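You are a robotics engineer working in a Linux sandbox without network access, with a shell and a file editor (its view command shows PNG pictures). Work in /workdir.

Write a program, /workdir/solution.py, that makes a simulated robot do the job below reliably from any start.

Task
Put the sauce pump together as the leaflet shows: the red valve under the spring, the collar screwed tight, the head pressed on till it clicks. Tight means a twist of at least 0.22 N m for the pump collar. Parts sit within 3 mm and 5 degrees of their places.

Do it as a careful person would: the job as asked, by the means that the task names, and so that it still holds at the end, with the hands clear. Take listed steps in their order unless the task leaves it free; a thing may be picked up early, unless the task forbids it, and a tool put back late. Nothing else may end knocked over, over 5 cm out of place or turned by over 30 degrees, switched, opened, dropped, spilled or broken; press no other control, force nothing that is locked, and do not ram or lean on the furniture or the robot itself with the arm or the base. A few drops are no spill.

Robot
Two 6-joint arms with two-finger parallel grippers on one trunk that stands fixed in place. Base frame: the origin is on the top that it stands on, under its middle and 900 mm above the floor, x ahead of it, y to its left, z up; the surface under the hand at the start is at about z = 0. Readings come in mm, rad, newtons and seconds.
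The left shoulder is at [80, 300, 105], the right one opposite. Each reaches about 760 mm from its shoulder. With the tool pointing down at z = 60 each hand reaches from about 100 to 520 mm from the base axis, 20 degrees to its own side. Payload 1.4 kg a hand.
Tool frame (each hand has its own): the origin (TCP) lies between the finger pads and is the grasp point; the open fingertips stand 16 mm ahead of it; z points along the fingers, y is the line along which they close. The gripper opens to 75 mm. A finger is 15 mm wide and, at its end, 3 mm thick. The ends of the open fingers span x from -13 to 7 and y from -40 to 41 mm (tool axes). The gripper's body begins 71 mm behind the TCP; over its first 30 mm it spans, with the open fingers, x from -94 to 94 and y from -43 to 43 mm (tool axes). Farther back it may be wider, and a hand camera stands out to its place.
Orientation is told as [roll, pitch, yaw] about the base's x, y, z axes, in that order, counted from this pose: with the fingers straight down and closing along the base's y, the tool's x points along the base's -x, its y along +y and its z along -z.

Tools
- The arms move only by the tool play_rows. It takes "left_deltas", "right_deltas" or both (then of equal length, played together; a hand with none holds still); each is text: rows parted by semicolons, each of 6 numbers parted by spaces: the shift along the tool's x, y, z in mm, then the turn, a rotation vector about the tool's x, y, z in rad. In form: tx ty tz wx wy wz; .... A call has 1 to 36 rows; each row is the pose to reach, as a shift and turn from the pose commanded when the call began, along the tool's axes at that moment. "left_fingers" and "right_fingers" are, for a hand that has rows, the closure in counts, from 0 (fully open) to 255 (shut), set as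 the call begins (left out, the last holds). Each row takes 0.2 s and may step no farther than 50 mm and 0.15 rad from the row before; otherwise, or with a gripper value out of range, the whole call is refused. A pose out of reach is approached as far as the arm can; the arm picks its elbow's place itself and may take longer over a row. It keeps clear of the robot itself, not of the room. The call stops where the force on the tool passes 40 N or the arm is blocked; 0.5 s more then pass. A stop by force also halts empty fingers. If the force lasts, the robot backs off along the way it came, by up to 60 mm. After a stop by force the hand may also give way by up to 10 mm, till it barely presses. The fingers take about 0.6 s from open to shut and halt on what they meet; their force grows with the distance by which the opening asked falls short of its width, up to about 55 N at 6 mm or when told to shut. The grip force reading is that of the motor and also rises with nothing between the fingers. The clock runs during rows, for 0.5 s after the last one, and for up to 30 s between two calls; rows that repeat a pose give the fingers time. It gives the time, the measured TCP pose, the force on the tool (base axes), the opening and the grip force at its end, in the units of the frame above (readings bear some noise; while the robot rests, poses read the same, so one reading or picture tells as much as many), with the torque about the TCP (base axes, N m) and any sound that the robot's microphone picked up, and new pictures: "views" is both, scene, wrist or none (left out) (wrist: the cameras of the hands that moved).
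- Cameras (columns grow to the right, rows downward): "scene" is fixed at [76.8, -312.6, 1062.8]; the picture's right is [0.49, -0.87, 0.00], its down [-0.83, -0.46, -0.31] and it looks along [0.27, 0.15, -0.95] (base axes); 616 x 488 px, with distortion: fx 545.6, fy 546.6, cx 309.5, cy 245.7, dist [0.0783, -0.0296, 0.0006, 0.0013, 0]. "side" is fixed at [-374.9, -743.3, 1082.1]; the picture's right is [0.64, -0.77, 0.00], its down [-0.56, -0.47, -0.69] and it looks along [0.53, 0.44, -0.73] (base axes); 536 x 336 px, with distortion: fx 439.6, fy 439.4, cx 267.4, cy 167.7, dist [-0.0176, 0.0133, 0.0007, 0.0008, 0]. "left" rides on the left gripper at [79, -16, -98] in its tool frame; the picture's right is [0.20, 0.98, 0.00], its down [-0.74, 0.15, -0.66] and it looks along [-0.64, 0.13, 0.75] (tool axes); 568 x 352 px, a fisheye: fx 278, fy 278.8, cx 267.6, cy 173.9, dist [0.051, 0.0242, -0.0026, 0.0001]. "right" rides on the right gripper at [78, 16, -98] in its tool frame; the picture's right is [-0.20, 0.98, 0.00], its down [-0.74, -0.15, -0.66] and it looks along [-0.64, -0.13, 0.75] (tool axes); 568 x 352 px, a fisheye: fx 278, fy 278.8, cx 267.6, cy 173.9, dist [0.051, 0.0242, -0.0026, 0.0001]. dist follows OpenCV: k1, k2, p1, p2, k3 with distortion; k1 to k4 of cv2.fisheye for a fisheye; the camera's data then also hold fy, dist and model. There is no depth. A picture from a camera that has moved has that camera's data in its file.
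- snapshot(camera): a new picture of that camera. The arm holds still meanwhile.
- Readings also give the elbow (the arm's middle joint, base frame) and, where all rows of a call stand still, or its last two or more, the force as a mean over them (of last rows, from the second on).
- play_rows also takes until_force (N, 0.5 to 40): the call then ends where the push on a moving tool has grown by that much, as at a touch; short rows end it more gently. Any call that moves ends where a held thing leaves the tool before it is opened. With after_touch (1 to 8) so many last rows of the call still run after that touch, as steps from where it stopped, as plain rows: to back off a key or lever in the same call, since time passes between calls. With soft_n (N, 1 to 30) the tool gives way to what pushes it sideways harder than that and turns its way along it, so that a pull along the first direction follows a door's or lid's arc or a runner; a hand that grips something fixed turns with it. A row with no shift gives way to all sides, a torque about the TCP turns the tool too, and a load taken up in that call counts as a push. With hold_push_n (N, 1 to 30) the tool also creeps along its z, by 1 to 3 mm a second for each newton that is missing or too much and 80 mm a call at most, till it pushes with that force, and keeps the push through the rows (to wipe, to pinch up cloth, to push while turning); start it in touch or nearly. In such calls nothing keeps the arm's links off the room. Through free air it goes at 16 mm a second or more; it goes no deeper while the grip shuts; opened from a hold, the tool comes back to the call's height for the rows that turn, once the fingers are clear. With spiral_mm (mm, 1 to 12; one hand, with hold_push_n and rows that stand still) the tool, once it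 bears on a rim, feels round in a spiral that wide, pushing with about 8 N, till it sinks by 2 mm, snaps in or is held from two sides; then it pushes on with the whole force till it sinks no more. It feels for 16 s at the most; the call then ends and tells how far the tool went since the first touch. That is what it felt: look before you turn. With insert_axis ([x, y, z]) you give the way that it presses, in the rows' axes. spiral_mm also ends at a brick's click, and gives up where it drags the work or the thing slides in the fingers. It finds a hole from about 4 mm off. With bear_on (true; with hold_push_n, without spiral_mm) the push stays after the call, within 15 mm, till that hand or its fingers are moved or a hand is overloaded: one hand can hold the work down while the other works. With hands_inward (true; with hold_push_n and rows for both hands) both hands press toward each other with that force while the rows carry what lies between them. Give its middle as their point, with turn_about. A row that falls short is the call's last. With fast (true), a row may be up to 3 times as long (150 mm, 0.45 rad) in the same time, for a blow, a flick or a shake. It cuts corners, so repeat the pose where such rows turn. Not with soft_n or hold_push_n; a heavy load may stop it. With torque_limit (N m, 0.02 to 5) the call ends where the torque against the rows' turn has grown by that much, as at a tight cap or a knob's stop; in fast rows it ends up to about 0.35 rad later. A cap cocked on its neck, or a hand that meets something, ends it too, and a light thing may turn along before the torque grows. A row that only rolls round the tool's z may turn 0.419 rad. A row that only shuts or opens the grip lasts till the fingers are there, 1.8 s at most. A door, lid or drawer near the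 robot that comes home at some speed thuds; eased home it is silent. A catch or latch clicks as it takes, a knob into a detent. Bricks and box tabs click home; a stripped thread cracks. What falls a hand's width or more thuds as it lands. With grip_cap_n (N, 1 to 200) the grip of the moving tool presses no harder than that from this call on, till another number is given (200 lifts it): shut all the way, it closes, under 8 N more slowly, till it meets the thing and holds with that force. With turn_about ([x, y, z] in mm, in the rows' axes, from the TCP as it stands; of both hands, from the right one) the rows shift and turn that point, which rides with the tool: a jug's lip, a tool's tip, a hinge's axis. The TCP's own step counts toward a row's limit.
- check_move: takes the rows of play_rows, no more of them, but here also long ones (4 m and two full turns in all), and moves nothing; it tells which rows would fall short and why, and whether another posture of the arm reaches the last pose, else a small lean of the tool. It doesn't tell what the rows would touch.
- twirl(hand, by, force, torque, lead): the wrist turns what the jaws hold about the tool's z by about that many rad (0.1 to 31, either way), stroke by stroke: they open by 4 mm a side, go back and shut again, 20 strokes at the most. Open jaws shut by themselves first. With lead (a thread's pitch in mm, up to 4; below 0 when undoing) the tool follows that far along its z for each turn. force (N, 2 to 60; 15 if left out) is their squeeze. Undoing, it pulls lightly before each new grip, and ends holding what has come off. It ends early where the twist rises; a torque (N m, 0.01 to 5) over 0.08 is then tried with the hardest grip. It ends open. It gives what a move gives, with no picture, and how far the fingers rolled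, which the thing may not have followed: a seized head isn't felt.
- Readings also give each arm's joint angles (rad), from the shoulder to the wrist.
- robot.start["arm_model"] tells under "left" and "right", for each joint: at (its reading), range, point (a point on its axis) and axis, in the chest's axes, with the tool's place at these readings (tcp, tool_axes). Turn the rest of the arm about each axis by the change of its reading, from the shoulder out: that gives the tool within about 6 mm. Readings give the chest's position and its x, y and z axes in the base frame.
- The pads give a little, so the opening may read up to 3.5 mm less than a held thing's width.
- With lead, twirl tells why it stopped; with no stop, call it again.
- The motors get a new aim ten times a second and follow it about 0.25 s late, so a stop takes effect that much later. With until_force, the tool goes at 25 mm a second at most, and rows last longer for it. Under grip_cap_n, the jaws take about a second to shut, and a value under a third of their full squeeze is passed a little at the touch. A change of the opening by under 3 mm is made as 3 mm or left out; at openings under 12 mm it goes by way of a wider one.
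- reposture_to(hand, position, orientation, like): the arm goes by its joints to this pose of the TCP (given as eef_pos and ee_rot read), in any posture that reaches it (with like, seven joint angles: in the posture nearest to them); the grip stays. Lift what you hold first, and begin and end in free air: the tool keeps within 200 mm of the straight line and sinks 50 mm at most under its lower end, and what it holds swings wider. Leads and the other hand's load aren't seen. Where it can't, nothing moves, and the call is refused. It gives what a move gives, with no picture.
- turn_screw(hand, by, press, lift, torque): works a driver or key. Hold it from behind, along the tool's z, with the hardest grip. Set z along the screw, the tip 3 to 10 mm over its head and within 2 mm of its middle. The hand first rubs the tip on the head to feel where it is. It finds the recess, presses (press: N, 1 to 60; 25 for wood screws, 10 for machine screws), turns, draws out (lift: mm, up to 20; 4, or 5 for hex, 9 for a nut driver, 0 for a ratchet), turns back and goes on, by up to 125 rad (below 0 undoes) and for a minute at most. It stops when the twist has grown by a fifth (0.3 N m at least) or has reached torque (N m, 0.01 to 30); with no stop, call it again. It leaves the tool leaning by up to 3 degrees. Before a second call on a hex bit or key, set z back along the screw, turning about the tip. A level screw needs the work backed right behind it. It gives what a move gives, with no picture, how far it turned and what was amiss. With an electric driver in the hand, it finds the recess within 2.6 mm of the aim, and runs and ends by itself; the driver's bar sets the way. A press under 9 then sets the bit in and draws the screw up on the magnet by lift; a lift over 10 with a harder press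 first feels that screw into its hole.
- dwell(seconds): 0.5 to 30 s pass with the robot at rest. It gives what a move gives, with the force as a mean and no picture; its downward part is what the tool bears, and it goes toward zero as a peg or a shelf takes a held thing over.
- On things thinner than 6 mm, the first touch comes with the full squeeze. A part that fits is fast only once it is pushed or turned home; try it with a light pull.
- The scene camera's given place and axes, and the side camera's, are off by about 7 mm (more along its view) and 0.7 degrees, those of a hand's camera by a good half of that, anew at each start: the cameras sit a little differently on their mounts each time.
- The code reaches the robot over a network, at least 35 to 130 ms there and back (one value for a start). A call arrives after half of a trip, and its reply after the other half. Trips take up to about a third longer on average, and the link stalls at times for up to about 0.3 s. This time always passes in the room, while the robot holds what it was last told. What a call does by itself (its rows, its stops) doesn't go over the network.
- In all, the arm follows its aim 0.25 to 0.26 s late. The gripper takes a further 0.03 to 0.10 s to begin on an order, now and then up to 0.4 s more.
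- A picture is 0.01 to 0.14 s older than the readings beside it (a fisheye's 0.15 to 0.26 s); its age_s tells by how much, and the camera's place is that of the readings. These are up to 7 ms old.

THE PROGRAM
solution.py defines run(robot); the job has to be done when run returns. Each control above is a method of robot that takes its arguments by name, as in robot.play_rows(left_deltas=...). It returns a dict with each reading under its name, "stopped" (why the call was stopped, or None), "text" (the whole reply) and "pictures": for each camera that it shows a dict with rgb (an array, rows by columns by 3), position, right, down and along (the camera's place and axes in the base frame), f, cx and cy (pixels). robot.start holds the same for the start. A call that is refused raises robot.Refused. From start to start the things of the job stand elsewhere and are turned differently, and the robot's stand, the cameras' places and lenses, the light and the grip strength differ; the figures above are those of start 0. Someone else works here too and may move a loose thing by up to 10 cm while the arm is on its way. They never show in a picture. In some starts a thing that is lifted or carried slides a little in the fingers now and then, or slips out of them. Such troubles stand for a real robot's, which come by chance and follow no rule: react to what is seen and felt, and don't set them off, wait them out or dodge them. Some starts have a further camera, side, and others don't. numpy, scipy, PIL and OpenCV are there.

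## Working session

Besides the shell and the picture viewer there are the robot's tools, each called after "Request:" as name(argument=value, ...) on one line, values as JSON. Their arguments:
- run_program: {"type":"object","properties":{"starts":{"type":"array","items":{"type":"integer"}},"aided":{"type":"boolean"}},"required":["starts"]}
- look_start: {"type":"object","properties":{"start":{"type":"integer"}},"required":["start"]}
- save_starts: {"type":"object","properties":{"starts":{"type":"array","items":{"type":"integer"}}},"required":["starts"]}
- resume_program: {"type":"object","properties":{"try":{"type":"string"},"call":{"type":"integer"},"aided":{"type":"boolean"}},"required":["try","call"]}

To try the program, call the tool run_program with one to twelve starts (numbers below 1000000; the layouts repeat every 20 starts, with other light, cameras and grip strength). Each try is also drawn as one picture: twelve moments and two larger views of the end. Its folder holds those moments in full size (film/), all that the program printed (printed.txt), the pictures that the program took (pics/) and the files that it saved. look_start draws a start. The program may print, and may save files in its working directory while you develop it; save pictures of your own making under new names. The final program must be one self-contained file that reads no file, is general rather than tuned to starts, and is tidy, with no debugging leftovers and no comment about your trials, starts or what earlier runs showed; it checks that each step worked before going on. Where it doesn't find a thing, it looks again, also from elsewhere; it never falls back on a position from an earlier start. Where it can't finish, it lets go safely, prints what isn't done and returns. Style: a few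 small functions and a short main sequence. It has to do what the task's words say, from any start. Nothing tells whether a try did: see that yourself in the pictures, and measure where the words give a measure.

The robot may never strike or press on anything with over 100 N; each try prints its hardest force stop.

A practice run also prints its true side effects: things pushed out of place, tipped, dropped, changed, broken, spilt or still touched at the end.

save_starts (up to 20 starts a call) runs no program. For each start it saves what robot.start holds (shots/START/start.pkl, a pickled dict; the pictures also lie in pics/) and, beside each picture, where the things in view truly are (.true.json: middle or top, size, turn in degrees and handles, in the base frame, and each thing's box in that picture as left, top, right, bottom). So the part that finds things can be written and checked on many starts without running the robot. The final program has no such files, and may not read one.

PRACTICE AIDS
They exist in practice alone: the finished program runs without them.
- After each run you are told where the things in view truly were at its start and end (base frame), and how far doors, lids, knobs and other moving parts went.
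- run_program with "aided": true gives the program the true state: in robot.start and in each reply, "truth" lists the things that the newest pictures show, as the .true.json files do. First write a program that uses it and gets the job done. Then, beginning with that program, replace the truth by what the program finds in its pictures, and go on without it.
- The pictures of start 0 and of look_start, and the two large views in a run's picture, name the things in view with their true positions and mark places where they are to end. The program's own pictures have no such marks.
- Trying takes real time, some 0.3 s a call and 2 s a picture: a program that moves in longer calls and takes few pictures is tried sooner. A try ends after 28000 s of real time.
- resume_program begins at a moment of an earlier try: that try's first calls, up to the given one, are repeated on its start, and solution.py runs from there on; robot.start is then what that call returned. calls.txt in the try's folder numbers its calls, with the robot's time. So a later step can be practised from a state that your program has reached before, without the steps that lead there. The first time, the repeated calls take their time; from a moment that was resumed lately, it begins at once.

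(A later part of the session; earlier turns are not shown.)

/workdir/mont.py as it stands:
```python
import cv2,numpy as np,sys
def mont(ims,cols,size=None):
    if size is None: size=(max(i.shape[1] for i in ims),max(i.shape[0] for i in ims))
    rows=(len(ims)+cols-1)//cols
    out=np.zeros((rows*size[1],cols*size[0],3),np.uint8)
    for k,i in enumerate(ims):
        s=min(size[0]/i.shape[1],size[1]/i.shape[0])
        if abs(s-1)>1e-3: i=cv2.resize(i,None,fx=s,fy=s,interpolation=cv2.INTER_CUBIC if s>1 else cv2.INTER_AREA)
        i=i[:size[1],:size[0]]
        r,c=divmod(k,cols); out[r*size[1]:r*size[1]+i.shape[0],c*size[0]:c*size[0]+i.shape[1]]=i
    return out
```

View /workdir/v/sc0.png

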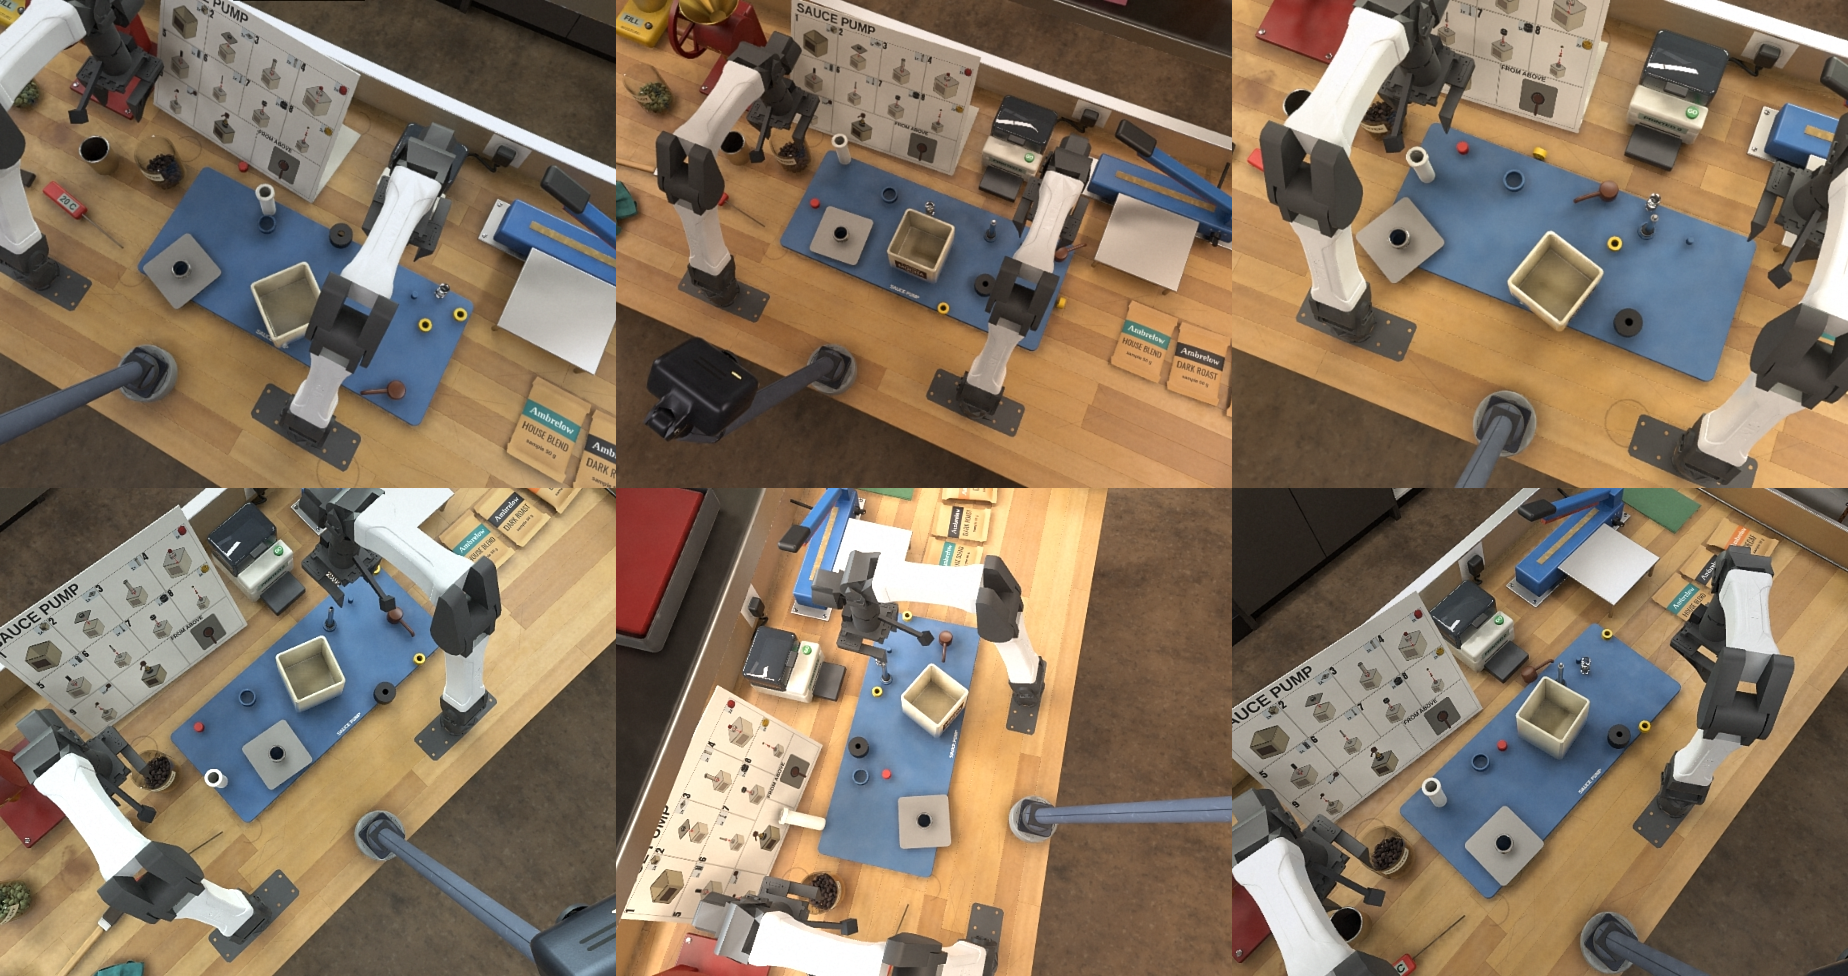

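View /workdir/v/l0.png

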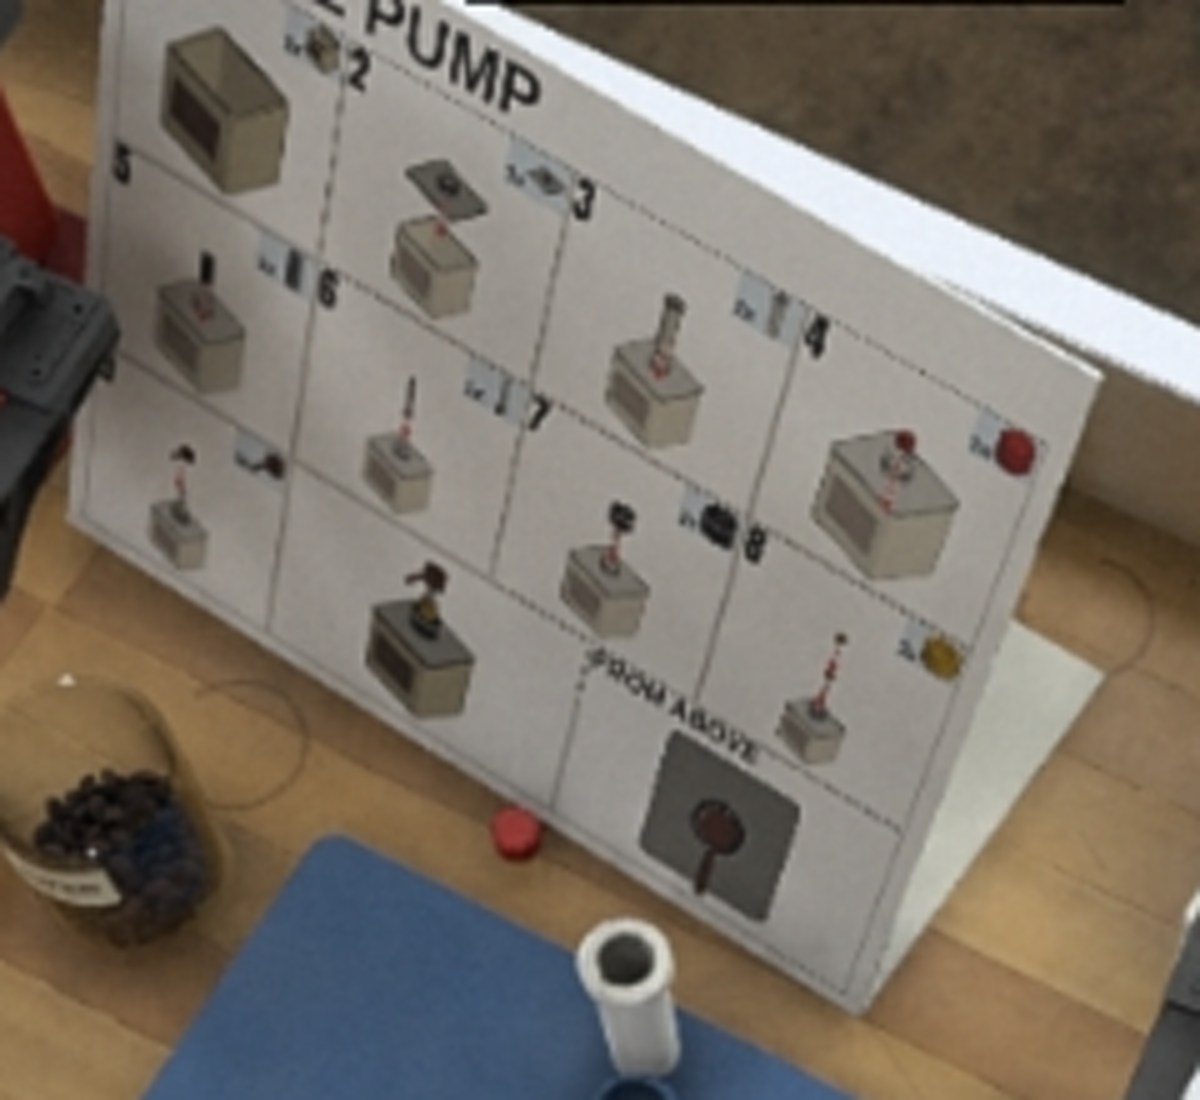

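```bash
cd /workdir; grep -v -E "key|jar|cup of|thermom|pouch|sealer|printer|brush|grinder" tbl.txt | sed -n '86,400p' | sed 's/\.0//g'
```

```text
    sauce crock [323, 20, 62] [112, 112, 100] -90 0 [12, 112] 
    crock lid [251, 263, 25] [114, 114, 26] 145 0 [12, 38] 
    pump barrel [463, 196, 60] [35, 35, 96] -16 0 [12, 108] 
    foot valve [334, 129, 20] [21, 21, 16] -157 0 [12, 28] 
    return spring [473, -107, 35] [20, 20, 46] -180 0 [12, 58] 
    pump plunger [423, -105, 60] [21, 21, 95] -90 0 [12, 107] 
    portion ring [426, 66, 18] [24, 24, 12] 39 0 [12, 24] 
    portion ring [336, -233, 18] [24, 24, 12] 171 0 [12, 24] 
    pump collar [209, -90, 22] [46, 46, 26] 98 28 [-2, 46] 
    pump head [254, -199, 24] [34, 82, 24] -95 0 [12, 37] 
    sauce pump leaflet [610, 231, 133] [420, 193, 265] -90 0 [0, 265] 
--- 8 ['scene', 'right', 'left', 'side'] [ -88.    49.1 1390.1] (488, 616, 3) 645.1 [389.7, 218.6, 131.5] [159.3, -539.6, 130] [0.1, -0, 105.1]
    sauce crock [318, -240, 62] [112, 112, 100] 165 0 [12, 112] 
    crock lid [240, 18, 25] [114, 114, 26] 147 0 [12, 38] 
    pump barrel [515, -235, 16] [35, 35, 96] -111 88 [-10, 42] 
    foot valve [382, -143, 20] [21, 21, 16] 10 0 [12, 28] 
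    return spring [245, -358, 35] [20, 20, 46] 2 0 [12, 58] 
    pump plunger [410, -345, 60] [21, 21, 95] -90 0 [12, 107] 
    portion ring [419, -279, 18] [24, 24, 12] -107 0 [12, 24] 
    portion ring [482, -516, 12] [24, 24, 12] -82 90 [-3, 26] 
    pump collar [361, -490, 25] [46, 46, 26] -154 0 [12, 38] 
    pump head [285, -461, 24] [34, 82, 24] -172 0 [12, 37] 
--- 9 ['scene', 'right', 'left', 'side'] [  -5.2   45.4 1040.6] (488, 616, 3) 645.1 [399, 296.2, 121.4] [399.6, -297.2, 130.6] [0.1, 0, 104.9]
    sauce crock [279, -126, 62] [112, 112, 100] 98 0 [12, 112] 
    crock lid [210, 187, 25] [114, 114, 26] 94 0 [12, 38] 
    pump barrel [500, 1, 44] [35, 35, 96] -59 45 [-7, 95] 
    foot valve [459, 87, 20] [21, 21, 16] 144 0 [12, 28] 
    return spring [428, -90, 35] [20, 20, 46] 1 0 [12, 58] 
    pump plunger [410, -190, 60] [21, 21, 95] -90 0 [12, 107] 
    portion ring [394, -237, 18] [24, 24, 12] 63 0 [12, 24] 
    portion ring [483, -261, 12] [24, 24, 12] 87 90 [-3, 26] 
    pump collar [456, -342, 25] [46, 46, 26] 58 0 [12, 38] 
    pump head [218, -276, 24] [34, 82, 24] -146 0 [12, 37] 
    sauce pump leaflet [615, 162, 133] [420, 193, 265] -93 0 [0, 265] 
    pump drying board [335, -66, 14] [620, 260, 28] -90 0 [0, 28] 
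--- 10 ['scene', 'right', 'left', 'side'] [  30.7  -63.4 1076.1] (488, 616, 3) 613.2 [399.4, 296.9, 117.5] [399.7, -297.1, 130.5] [-0, 0, 105]
    sauce crock [218, -114, 62] [112, 112, 100] -70 0 [12, 112] 
    crock lid [221, 134, 25] [114, 114, 26] 16 0 [12, 38] 
    pump barrel [464, -90, 16] [35, 35, 96] 88 88 [-11, 43] 
    foot valve [408, 169, 20] [21, 21, 16] 81 0 [12, 28] 
    return spring [261, 34, 35] [20, 20, 46] 105 0 [12, 58] 
    pump plunger [360, -195, 60] [21, 21, 95] -90 0 [12, 107] 
    portion ring [213, -301, 18] [24, 24, 12] -177 0 [12, 24] 
    portion ring [339, -152, 18] [24, 24, 12] -16 0 [12, 24] 
    pump collar [413, -252, 25] [46, 46, 26] 83 0 [12, 38] 
    pump head [360, -398, 14] [34, 82, 24] 72 33 [-13, 41] HID
    sauce pump leaflet [548, 170, 133] [420, 193, 265] -86 0 [0, 265] 
--- 11 ['scene', 'right', 'left', 'side'] [ 235.3  164.3 1088.7] (488, 616, 3) 510.6 [399.8, 296.6, 119] [399.3, -297.1, 130.6] [0.2, 0.1, 104.9]
    sauce crock [346, -62, 62] [112, 112, 100] 120 0 [12, 112] 
    crock lid [243, 191, 25] [114, 114, 26] 27 0 [12, 38] 
    pump barrel [460, -163, 60] [35, 35, 96] 46 0 [12, 108] 
    foot valve [452, 209, 20] [21, 21, 16] -154 0 [12, 28] 
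    return spring [361, -428, 9] [20, 20, 46] -4 90 [-4, 22] 
    pump plunger [410, -195, 60] [21, 21, 95] -90 0 [12, 107] 
    portion ring [287, -257, 18] [24, 24, 12] 53 0 [12, 24] 
    portion ring [293, -334, 18] [24, 24, 12] -134 0 [12, 24] 
    pump collar [277, -175, 25] [46, 46, 26] 89 0 [12, 38] 
    pump head [197, -284, 24] [34, 82, 24] -74 0 [12, 37] 
    sauce pump leaflet [626, 185, 133] [420, 193, 265] -83 0 [0, 265] 
    pump drying board [335, -70, 14] [620, 260, 28] -90 0 [0, 28] 
--- 12 ['scene', 'right', 'left', 'side'] [ -87.   -89.5 1037.1] (488, 616, 3) 526.1 [399.8, 296.8, 130.7] [399.8, -296.9, 130.8] [0.1, -0, 105.1]
    sauce crock [191, -205, 60] [112, 112, 100] 85 11 [0, 121] 
    crock lid [275, 108, 25] [114, 114, 26] -22 0 [12, 38] 
    pump barrel [321, -33, 60] [35, 35, 96] 81 0 [12, 108] 
    foot valve [496, 134, 8] [21, 21, 16] -56 180 [0, 16] 
    return spring [500, -31, 9] [20, 20, 46] -96 90 [-4, 22] 
    pump plunger [410, -195, 60] [21, 21, 95] -90 0 [12, 107] 
    portion ring [302, -232, 18] [24, 24, 12] 13 0 [12, 24] 
    portion ring [313, -284, 18] [24, 24, 12] 144 0 [12, 24] 
    pump collar [353, -96, 25] [46, 46, 26] 11 0 [12, 38] 
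    pump head [444, -321, 24] [34, 82, 24] 34 0 [12, 37] 
    sauce pump leaflet [636, 173, 133] [420, 193, 265] -83 0 [0, 265] 
    pump drying board [335, -70, 14] [620, 260, 28] -90 0 [0, 28] 
--- 13 ['scene', 'right', 'left', 'side'] [  68.9  150.4 1105.3] (488, 616, 3) 557.6 [400.2, 296.4, 112.2] [399.3, -296.7, 131] [0.1, -0.2, 105]
    sauce crock [307, 19, 62] [112, 112, 100] -90 0 [12, 112] 
    crock lid [193, 233, 24] [114, 114, 26] -95 12 [-2, 49] 
    pump barrel [327, 193, 60] [35, 35, 96] 126 0 [12, 108] 
    foot valve [396, 188, 20] [21, 21, 16] 20 0 [12, 28] 
    return spring [444, 46, 35] [20, 20, 46] 96 0 [12, 58] 
    pump plunger [408, -105, 60] [21, 21, 95] -90 0 [12, 107] 
    portion ring [212, -191, 18] [24, 24, 12] 4 0 [12, 24] 
    portion ring [481, 88, 12] [24, 24, 12] 95 90 [-3, 26] 
    pump collar [227, -97, 25] [46, 46, 26] 165 0 [12, 38] 
    pump head [398, -294, 24] [34, 82, 24] -56 0 [12, 37] 
    sauce pump leaflet [649, 227, 133] [420, 193, 265] -89 0 [0, 265] 
--- 14 ['scene', 'right', 'left', 'side'] [ -63.1   54.7 1049.3] (488, 616, 3) 514.7 [399.4, 296.7, 131.2] [399.6, -296.8, 130.6] [0, -0, 105]
    sauce crock [336, -98, 62] [112, 112, 100] -175 0 [12, 112] 
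    crock lid [229, 88, 25] [114, 114, 26] 97 0 [12, 38] 
    pump barrel [400, 122, 60] [35, 35, 96] -46 0 [12, 108] 
    foot valve [452, -203, 20] [21, 21, 16] 51 0 [12, 28] 
    return spring [472, -300, 35] [20, 20, 46] -64 0 [12, 58] HID
    pump plunger [421, -253, 60] [21, 21, 95] -90 0 [12, 107] 
    portion ring [198, -353, 12] [24, 24, 12] -97 90 [-3, 26] 
    portion ring [455, -405, 18] [24, 24, 12] -165 0 [12, 24] 
    pump collar [341, -223, 25] [46, 46, 26] 77 0 [12, 38] 
    pump head [372, -367, 24] [34, 82, 24] 128 0 [12, 37] 
    pump drying board [346, -128, 14] [620, 260, 28] -90 0 [0, 28] 
--- 15 ['scene', 'right', 'left', 'side'] [ 103.4  139.7 1091.5] (488, 616, 3) 577.1 [399.7, 296.6, 130.3] [400, -296.9, 130.8] [-0.1, -0, 104.9]
    sauce crock [298, 22, 62] [112, 112, 100] -89 0 [12, 112] 
    crock lid [241, 262, 25] [114, 114, 26] -47 0 [12, 38] 
    pump barrel [437, 176, 60] [35, 35, 96] 75 0 [12, 108] 
    foot valve [445, 279, 20] [21, 21, 16] 36 0 [12, 28] 
    return spring [334, -158, 35] [20, 20, 46] -177 0 [12, 58] 
    pump plunger [399, -102, 60] [21, 21, 95] -89 0 [12, 107] 
    portion ring [469, -140, 12] [24, 24, 12] 89 90 [-3, 27] 
    portion ring [313, -283, 18] [24, 24, 12] -16 0 [12, 24] 
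    pump collar [234, -137, 25] [46, 46, 26] -26 0 [12, 38] 
    pump head [398, 17, 24] [34, 82, 24] -156 0 [12, 37] 
    sauce pump leaflet [640, 257, 133] [420, 193, 265] -98 0 [0, 265] 
--- 16 ['scene', 'right', 'left', 'side'] [-187.7    5.1 1389.3] (488, 616, 3) 645.1 [389.5, 218.8, 130.6] [399.2, -296.7, 130.6] [0.1, -0.1, 105]
    sauce crock [313, -236, 62] [112, 112, 100] -53 0 [12, 112] 
    crock lid [215, 5, 25] [114, 114, 26] 136 0 [12, 38] 
    pump barrel [494, 32, 22] [35, 35, 96] -47 79 [-7, 52] 
    foot valve [343, 62, 20] [21, 21, 16] -167 0 [12, 28] 
    return spring [239, -448, 35] [20, 20, 46] 126 0 [12, 58] 
    pump plunger [399, -353, 60] [21, 21, 95] -89 0 [12, 107] 
    portion ring [427, -226, 18] [24, 24, 12] 10 0 [12, 24] 
    portion ring [422, -312, 18] [24, 24, 12] 126 0 [12, 24] 
    pump collar [315, -117, 25] [46, 46, 26] -94 0 [12, 38] 
    pump head [480, -500, 17] [34, 82, 24] 80 18 [-8, 43] 
    pump drying board [322, -230, 14] [620, 260, 28] -89 0 [0, 28] 
--- 17 ['scene', 'right', 'left', 'side'] [  44.6  173.7 1095.1] (488, 616, 3) 576.9 [399.9, 296.1, 129.9] [399.4, -297.1, 130.8] [-0, 0, 105]
    sauce crock [241, 35, 62] [112, 112, 100] -68 0 [12, 112] 
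    crock lid [198, 260, 24] [114, 114, 26] 80 12 [-2, 50] 
    pump barrel [455, 163, 60] [35, 35, 96] 38 0 [12, 108] 
    foot valve [491, 87, 8] [21, 21, 16] -34 180 [0, 16] 
    return spring [240, -64, 35] [20, 20, 46] -144 0 [12, 58] 
    pump plunger [410, -95, 60] [21, 21, 95] -90 0 [12, 107] 
    portion ring [422, 47, 18] [24, 24, 12] 178 0 [12, 24] 
    portion ring [355, -34, 18] [24, 24, 12] -73 0 [12, 24] 
    pump collar [258, -156, 25] [46, 46, 26] -178 0 [12, 38] 
    pump head [346, -251, 24] [34, 82, 24] 74 0 [12, 37] 
    sauce pump leaflet [608, 290, 133] [420, 193, 265] -90 0 [0, 265] 
--- 18 ['scene', 'right', 'left', 'side'] [  51.6   16.9 1119.9] (488, 616, 3) 624 [399.6, 296.1, 110.8] [399.8, -296.6, 130.5] [0.1, -0, 105]
    sauce crock [255, 120, 62] [112, 112, 100] 24 0 [12, 112] 
    crock lid [279, 394, 25] [114, 114, 26] 12 0 [12, 38] 
    pump barrel [446, 143, 60] [35, 35, 96] -99 0 [12, 108] 
    foot valve [453, 94, 20] [21, 21, 16] 148 0 [12, 28] 
    return spring [343, -84, 35] [20, 20, 46] -62 0 [12, 58] 
    pump plunger [412, -1, 60] [21, 21, 95] -89 0 [12, 107] 
    portion ring [447, -182, 18] [24, 24, 12] 33 0 [12, 24] 
    portion ring [306, -147, 18] [24, 24, 12] 45 0 [12, 24] 
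    pump collar [373, 204, 25] [46, 46, 26] 14 0 [12, 38] 
    pump head [262, -96, 24] [34, 82, 24] -93 0 [12, 37] 
    pump drying board [335, 123, 14] [620, 260, 28] -89 0 [0, 28] 
    sauce pump leaflet [619, 347, 133] [420, 193, 265] -88 0 [0, 265] 
--- 19 ['scene', 'right', 'left', 'side'] [  97.8  366.5 1087.9] (488, 616, 3) 553.2 [399.2, 296, 130.2] [399.5, -296.6, 130.8] [-0, -0, 105]
    sauce crock [261, 34, 62] [112, 112, 100] 159 0 [12, 112] 
    crock lid [227, 350, 25] [114, 114, 26] 97 0 [12, 38] 
    pump barrel [408, -53, 60] [35, 35, 96] 53 0 [12, 108] 
    foot valve [346, 413, 20] [21, 21, 16] 134 0 [12, 28] 
    return spring [472, -138, 35] [20, 20, 46] 82 0 [12, 58] 
    pump plunger [426, 1, 60] [21, 21, 95] -91 0 [12, 107] 
    portion ring [449, 122, 18] [24, 24, 12] -78 0 [12, 24] 
    portion ring [461, 50, 18] [24, 24, 12] 28 0 [12, 24] 
    pump collar [329, 236, 25] [46, 46, 26] 94 0 [12, 38] HID
    pump head [287, -92, 24] [34, 82, 24] 74 0 [12, 37] 
    pump drying board [353, 127, 14] [620, 260, 28] -91 0 [0, 28] 
    sauce pump leaflet [637, 325, 133] [420, 193, 265] -91 0 [0, 265] 
```

View /workdir/v/sc1.png

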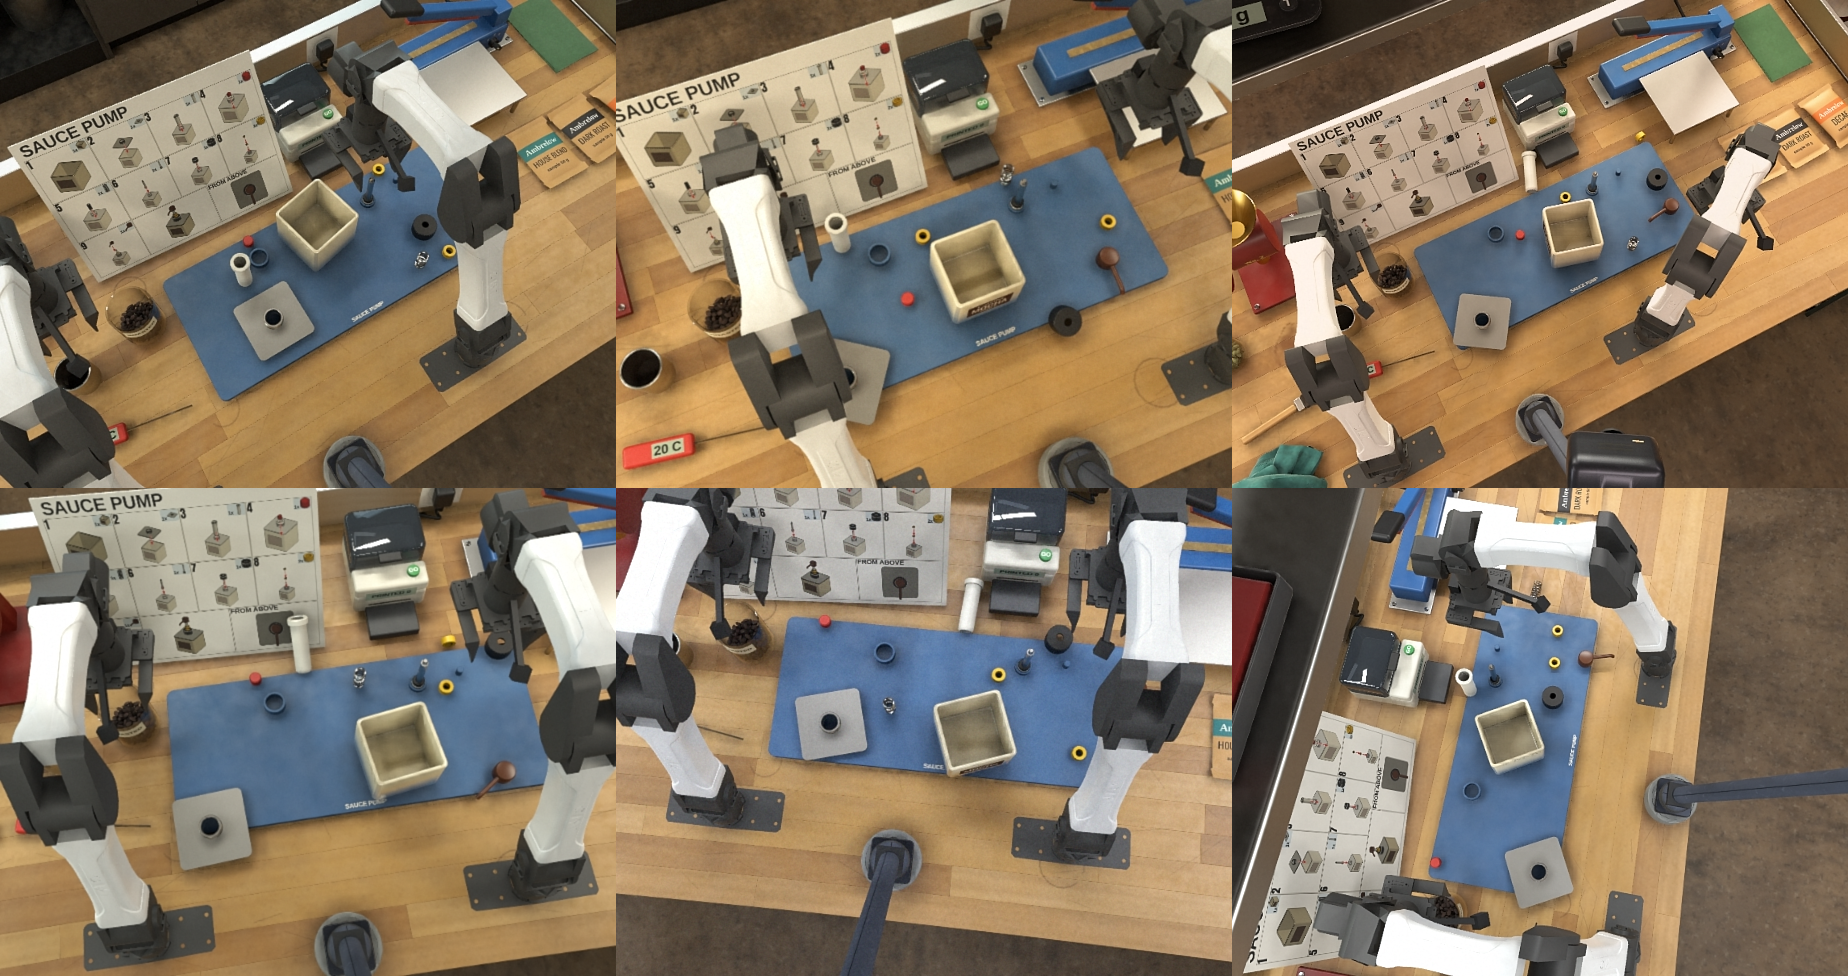

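View /workdir/v/sc2.png

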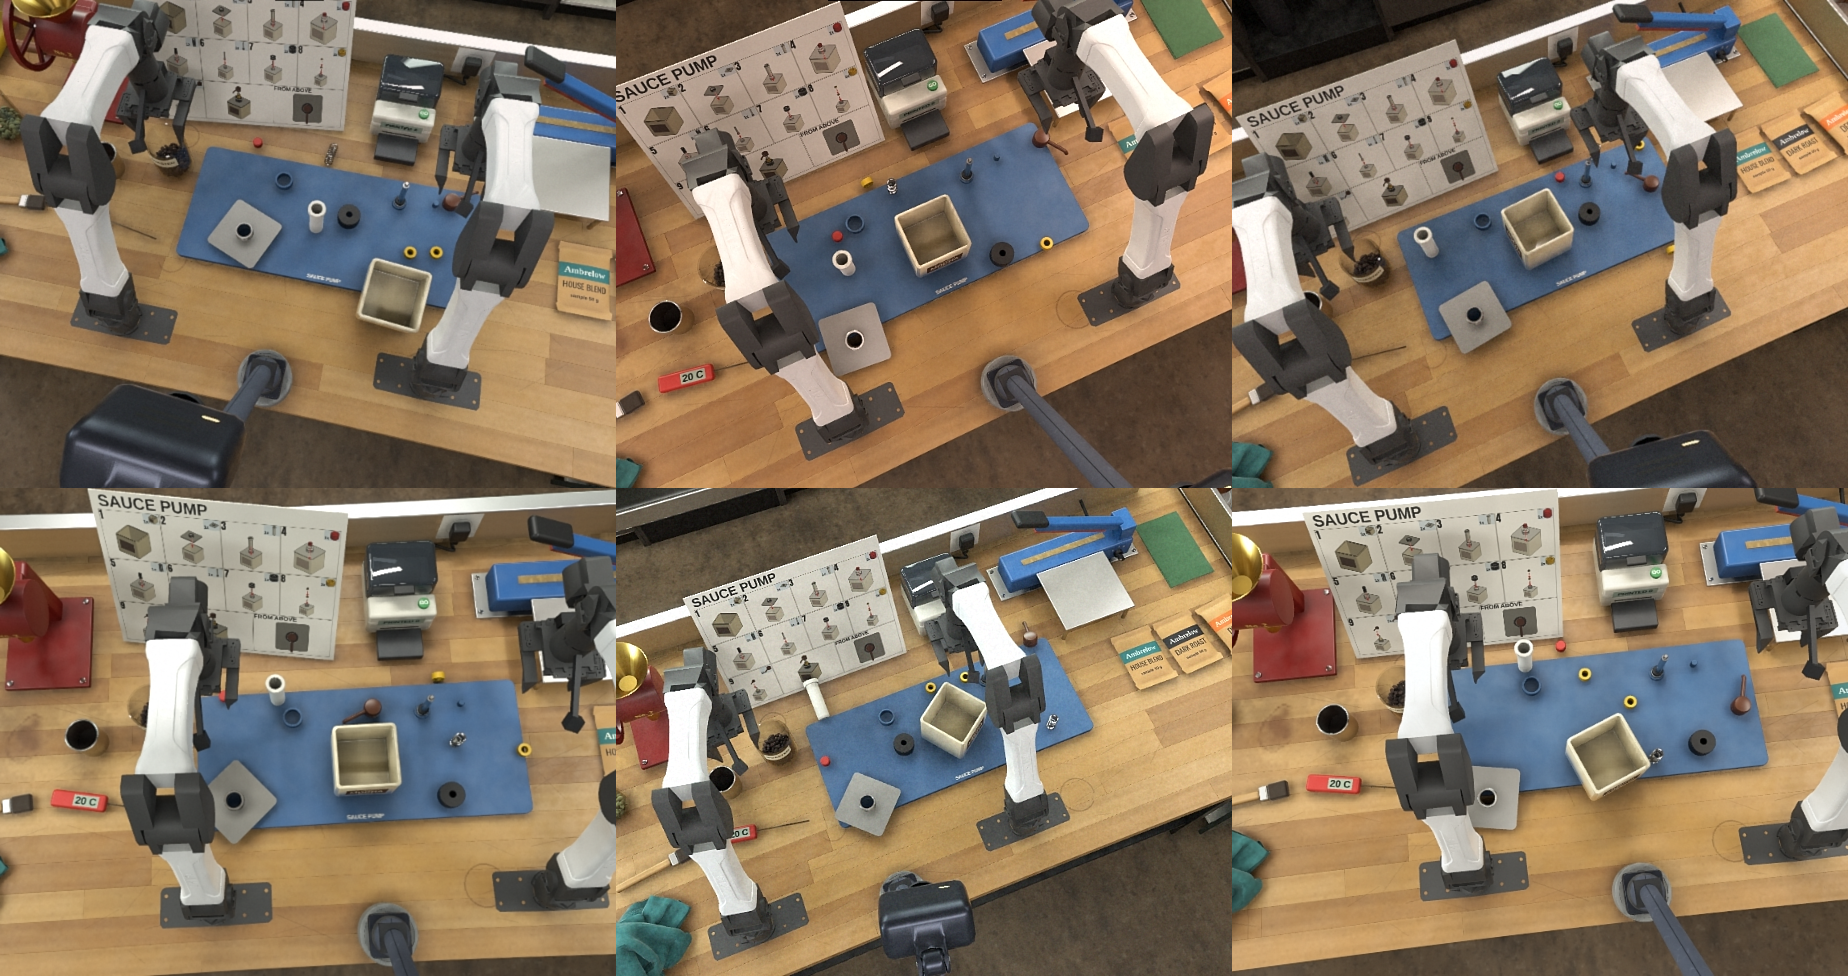

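Request:
look_start(start=7)

```text
time_s: 0.0
left_eef_pos: [399.2, 296.2, 119.7]
left_ee_rot: [-0.01, -0.007, 0.009]
left_ft_force: [-1.2, -0.8, -0.3]
left_torque: [-0.04, -0.03, -0.03]
left_opening: 75.0
left_grasp_force: 0.1
left_joint angles: [0.005, 0.429, 0.0, 1.321, 1.384, 1.56, 0.012]
left_elbow: [189.9, 299.1, 345.1]
right_eef_pos: [399.0, -296.2, 131.8]
right_ee_rot: [0.009, -0.007, -0.007]
right_ft_force: [0.6, 0.0, -0.5]
right_torque: [-0.03, -0.03, 0.0]
right_opening: 75.0
right_grasp_force: 0.0
right_joint angles: [0.005, 0.433, 0.0, 1.269, 1.433, 1.562, 0.012]
right_elbow: [191.0, -299.0, 344.8]
chest position: [-0.1, 0.0, 105.1]
chest axes: [[1.0, 0.0, 0.0], [0.0, 1.0, 0.0], [0.0, 0.0, 1.0]]
pictures: runs/002_start7/pics/000_scene.png, runs/002_start7/pics/000_right.png, runs/002_start7/pics/000_left.png, runs/002_start7/pics/000_side.png
```

```bash
cd /workdir; python3 -c "
from mont import *
ims=[cv2.imread(f'runs/002_start7/pics/000_{c}.png') for c in ['scene','side','left','right']]
cv2.imwrite('v/a.png',mont(ims,2,(900,600)))
"
```

```text
(no output)
```

View /workdir/v/a.png

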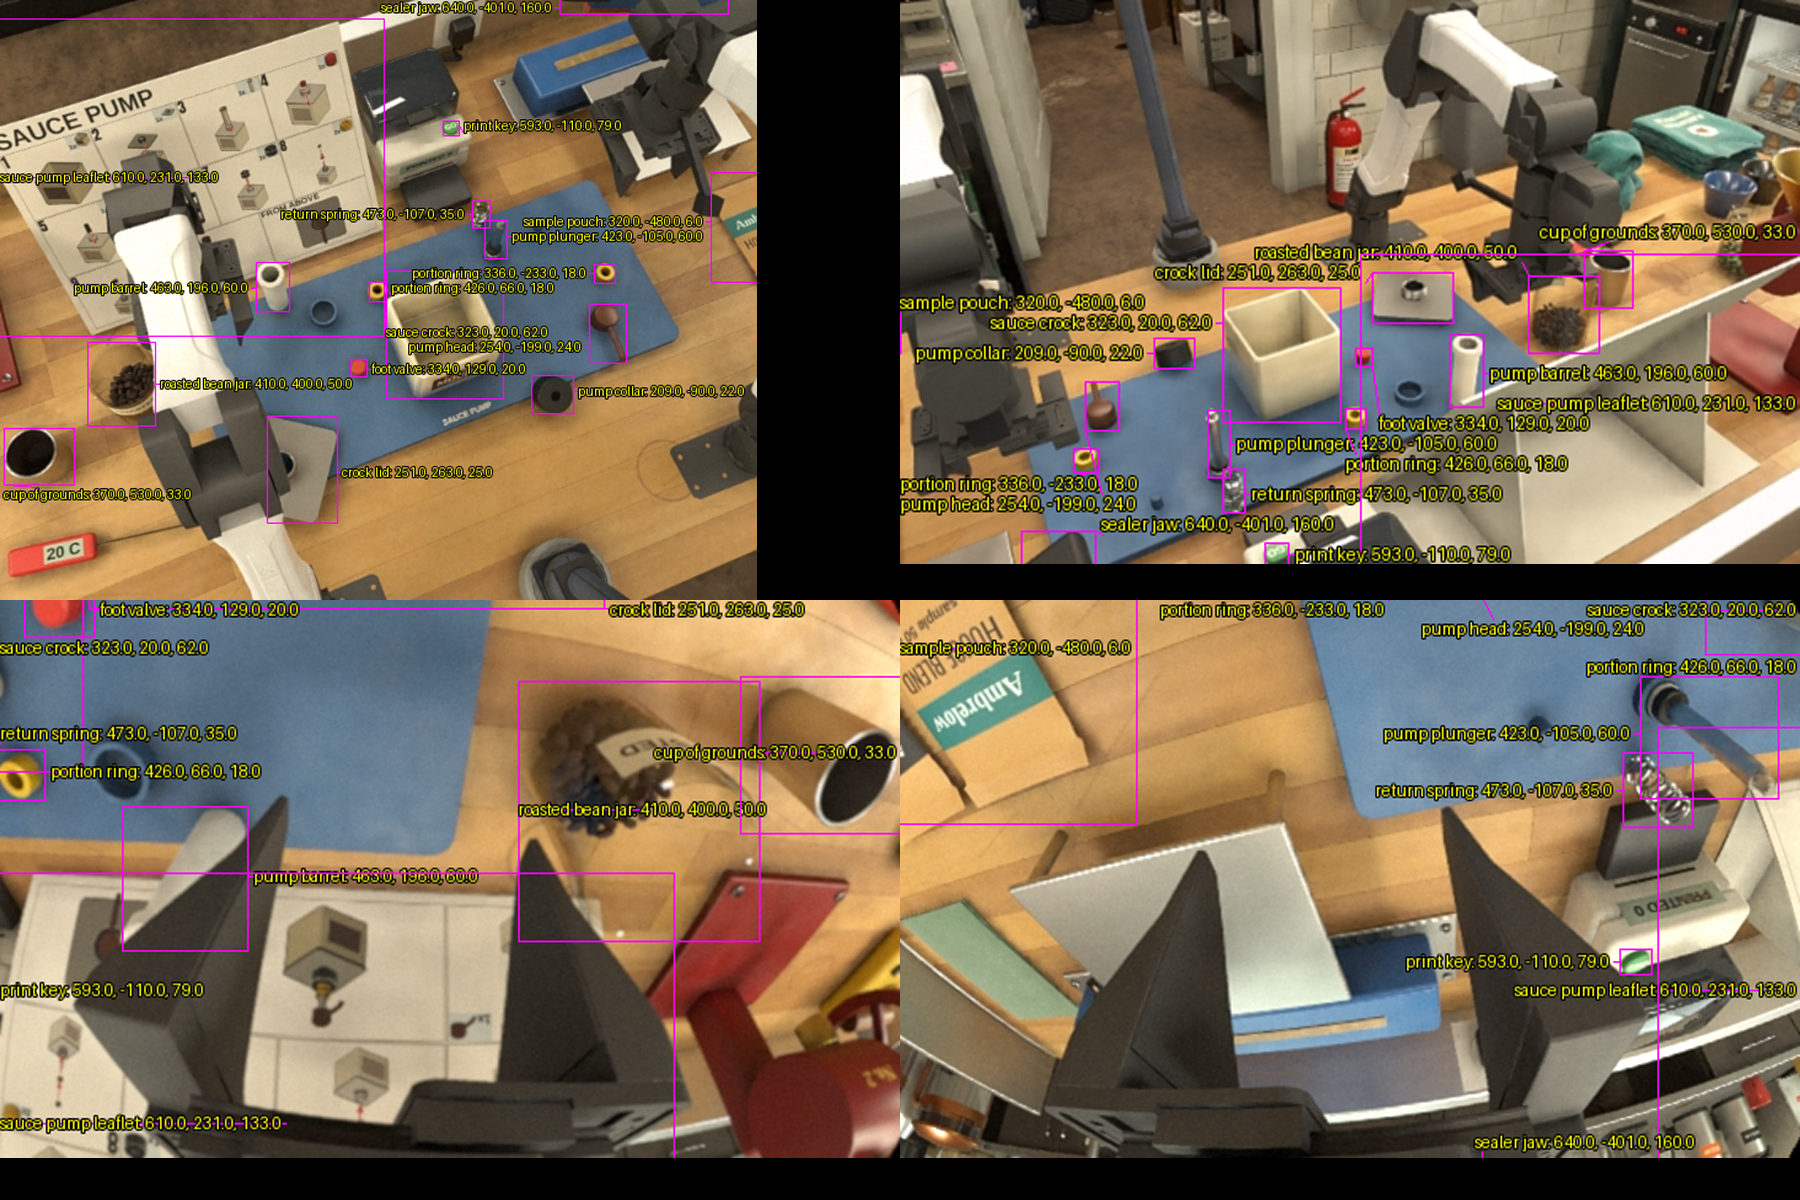

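```bash
cd /workdir; cat > lib0.py <<'E'
import numpy as np, cv2, pickle, time
from scipy.spatial.transform import Rotation as Rot
from scipy.optimize import least_squares
R0=np.diag([-1.,1,-1])
def rv(v): return Rot.from_rotvec(v).as_matrix()
def lg(R): return Rot.from_matrix(R).as_rotvec()
def rpy(a): return Rot.from_euler('xyz',a).as_matrix()@R0
def to_rpy(R): return Rot.from_matrix(R@R0).as_euler('xyz')
def T(R=np.eye(3),p=(0,0,0)):
    M=np.eye(4);M[:3,:3]=R;M[:3,3]=p;return M
def inv(M): return T(M[:3,:3].T,-M[:3,:3].T@M[:3,3])
def pose(r,h): return T(rpy(r[h+'_ee_rot']),r[h+'_eef_pos'])
def tool(p,az=0,lean=0,spin=0):
    return T(rv([0,0,np.radians(az)])@rv([0,-np.radians(lean),0])@R0@rv([0,0,np.radians(spin)]),p)
class Kin:
    def __init__(s,st,h):
        m=st['arm_model'][h];s.at=np.array(m['at']);s.rg=np.array(m['range'])
        s.pt=np.array(m['point'])+[0,0,105];s.ax=np.array(m['axis'])
        A=np.array(m['tool_axes']).T;u,_,v=np.linalg.svd(A)
        s.T0=T(u@v,np.array(m['tcp'])+[0,0,105]);s.J=[0,1,3,4,5,6]
    def fk(s,q):
        M=np.eye(4)
        for j in s.J:
            R=rv(s.ax[j]/np.linalg.norm(s.ax[j])*(q[j]-s.at[j]));M=M@T(R,s.pt[j]-R@s.pt[j])
        return M@s.T0
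    def ik(s,M,q0=None):
        q=np.array(s.at if q0 is None else q0,float)
        def f(x):
            q[s.J]=x;F=s.fk(q);return np.r_[F[:3,3]-M[:3,3],200*lg(F[:3,:3].T@M[:3,:3])]
        lo,hi=s.rg[s.J].T
        r=least_squares(f,np.clip(q[s.J],lo+1e-4,hi-1e-4),bounds=(lo,hi))
        q[s.J]=r.x;return q,np.linalg.norm(r.fun)
class Bot:
    def __init__(s,robot):
        s.r=robot;s.last=robot.start;s.log=[robot.start]
    def call(s,name,**k):
        r=getattr(s.r,name)(**k);r=dict(r);r['call']=(name,k);s.log.append(r)
        if 'left_eef_pos' in r: s.last=r
        return r
    def pose(s,h): return pose(s.last,h)
    def rows(s,D,step=40,turn=.12,hold=0):
        t=D[:3,3];w=lg(D[:3,:3]);n=int(max(1,np.ceil(np.linalg.norm(t)/step),np.ceil(np.linalg.norm(w)/turn)))
        return ';'.join(' '.join('%.4f'%x for x in np.r_[t,w]*min(1,k/n)) for k in range(1,n+1+hold))
    def goto(s,h,M,step=40,hold=1,**k):
        D=inv(s.pose(h))@M
        r=s.call('play_rows',**{h+'_deltas':s.rows(D,step,hold=hold)},**k)
        E=s.pose(h)
        print('goto',h,np.round(M[:3,3],1),'err',np.round(E[:3,3]-M[:3,3],1),np.round(np.degrees(lg(E[:3,:3]@M[:3,:3].T)),1),'F',r[h+'_ft_force'],r['stopped'],'t',r['time_s'])
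        return r
    def snap(s,c): return s.call('snapshot',camera=c)
    def save(s,n='log.pkl'): pickle.dump(s.log,open(n,'wb'))
E
cat > solution.py <<'E'
import sys,os
sys.path.insert(0,'/workdir')
from lib0 import *
def run(robot):
    print(os.getcwd(),[a for a in dir(robot) if not a.startswith('_')])
    b=Bot(robot)
    try:
        r=b.goto('left',tool([330,300,230],0,25));print(r['text'])
        r=b.goto('left',tool([330,300,230],0,25));r=b.snap('left');print(r['text']);print(r.keys())
        for p,l in [([450,330,260],45),([450,130,260],45),([450,130,170],40),([430,250,150],35),([420,340,170],35),([420,340,300],50)]:
            b.goto('left',tool(p,0,l));b.goto('left',tool(p,0,l),views='wrist')
        b.snap('scene')
    finally: b.save()
E
python3 -c "
from lib0 import *
st=pickle.load(open('shots/7/start.pkl','rb'))
k=Kin(st,'left')
for p,l in [([330,300,230],25),([450,330,260],45),([450,130,260],45),([450,130,170],40),([430,250,150],35)]:
    print(k.ik(tool(p,0,l)))
"
```

```text
(array([-2.47450680e-05, -1.62796592e-01,  0.00000000e+00,  1.56230042e+00,
        1.30594062e+00,  1.57079135e+00, -4.77808848e-05]), np.float64(2.5038597351282605e-13))
(array([-0.09852518, -0.0073079 ,  0.        ,  1.44412853,  0.9219879 ,
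        1.50118687, -0.06980652]), np.float64(2.0981012624984871e-13))
(array([0.51050143, 0.18129507, 0.        , 1.22295961, 1.02011824,
       1.92357623, 0.37703869]), np.float64(1.0188599084711776e-12))
(array([0.492438  , 0.16797651, 0.        , 1.56402644, 0.77309921,
       1.87957995, 0.38994371]), np.float64(5.053544363886219e-13))
(array([1.59543178e-01, 1.64454045e-03, 0.00000000e+00, 1.79602291e+00,
       7.39238218e-01, 1.66205052e+00, 1.31033977e-01]), np.float64(3.521660709444306e-13))
```

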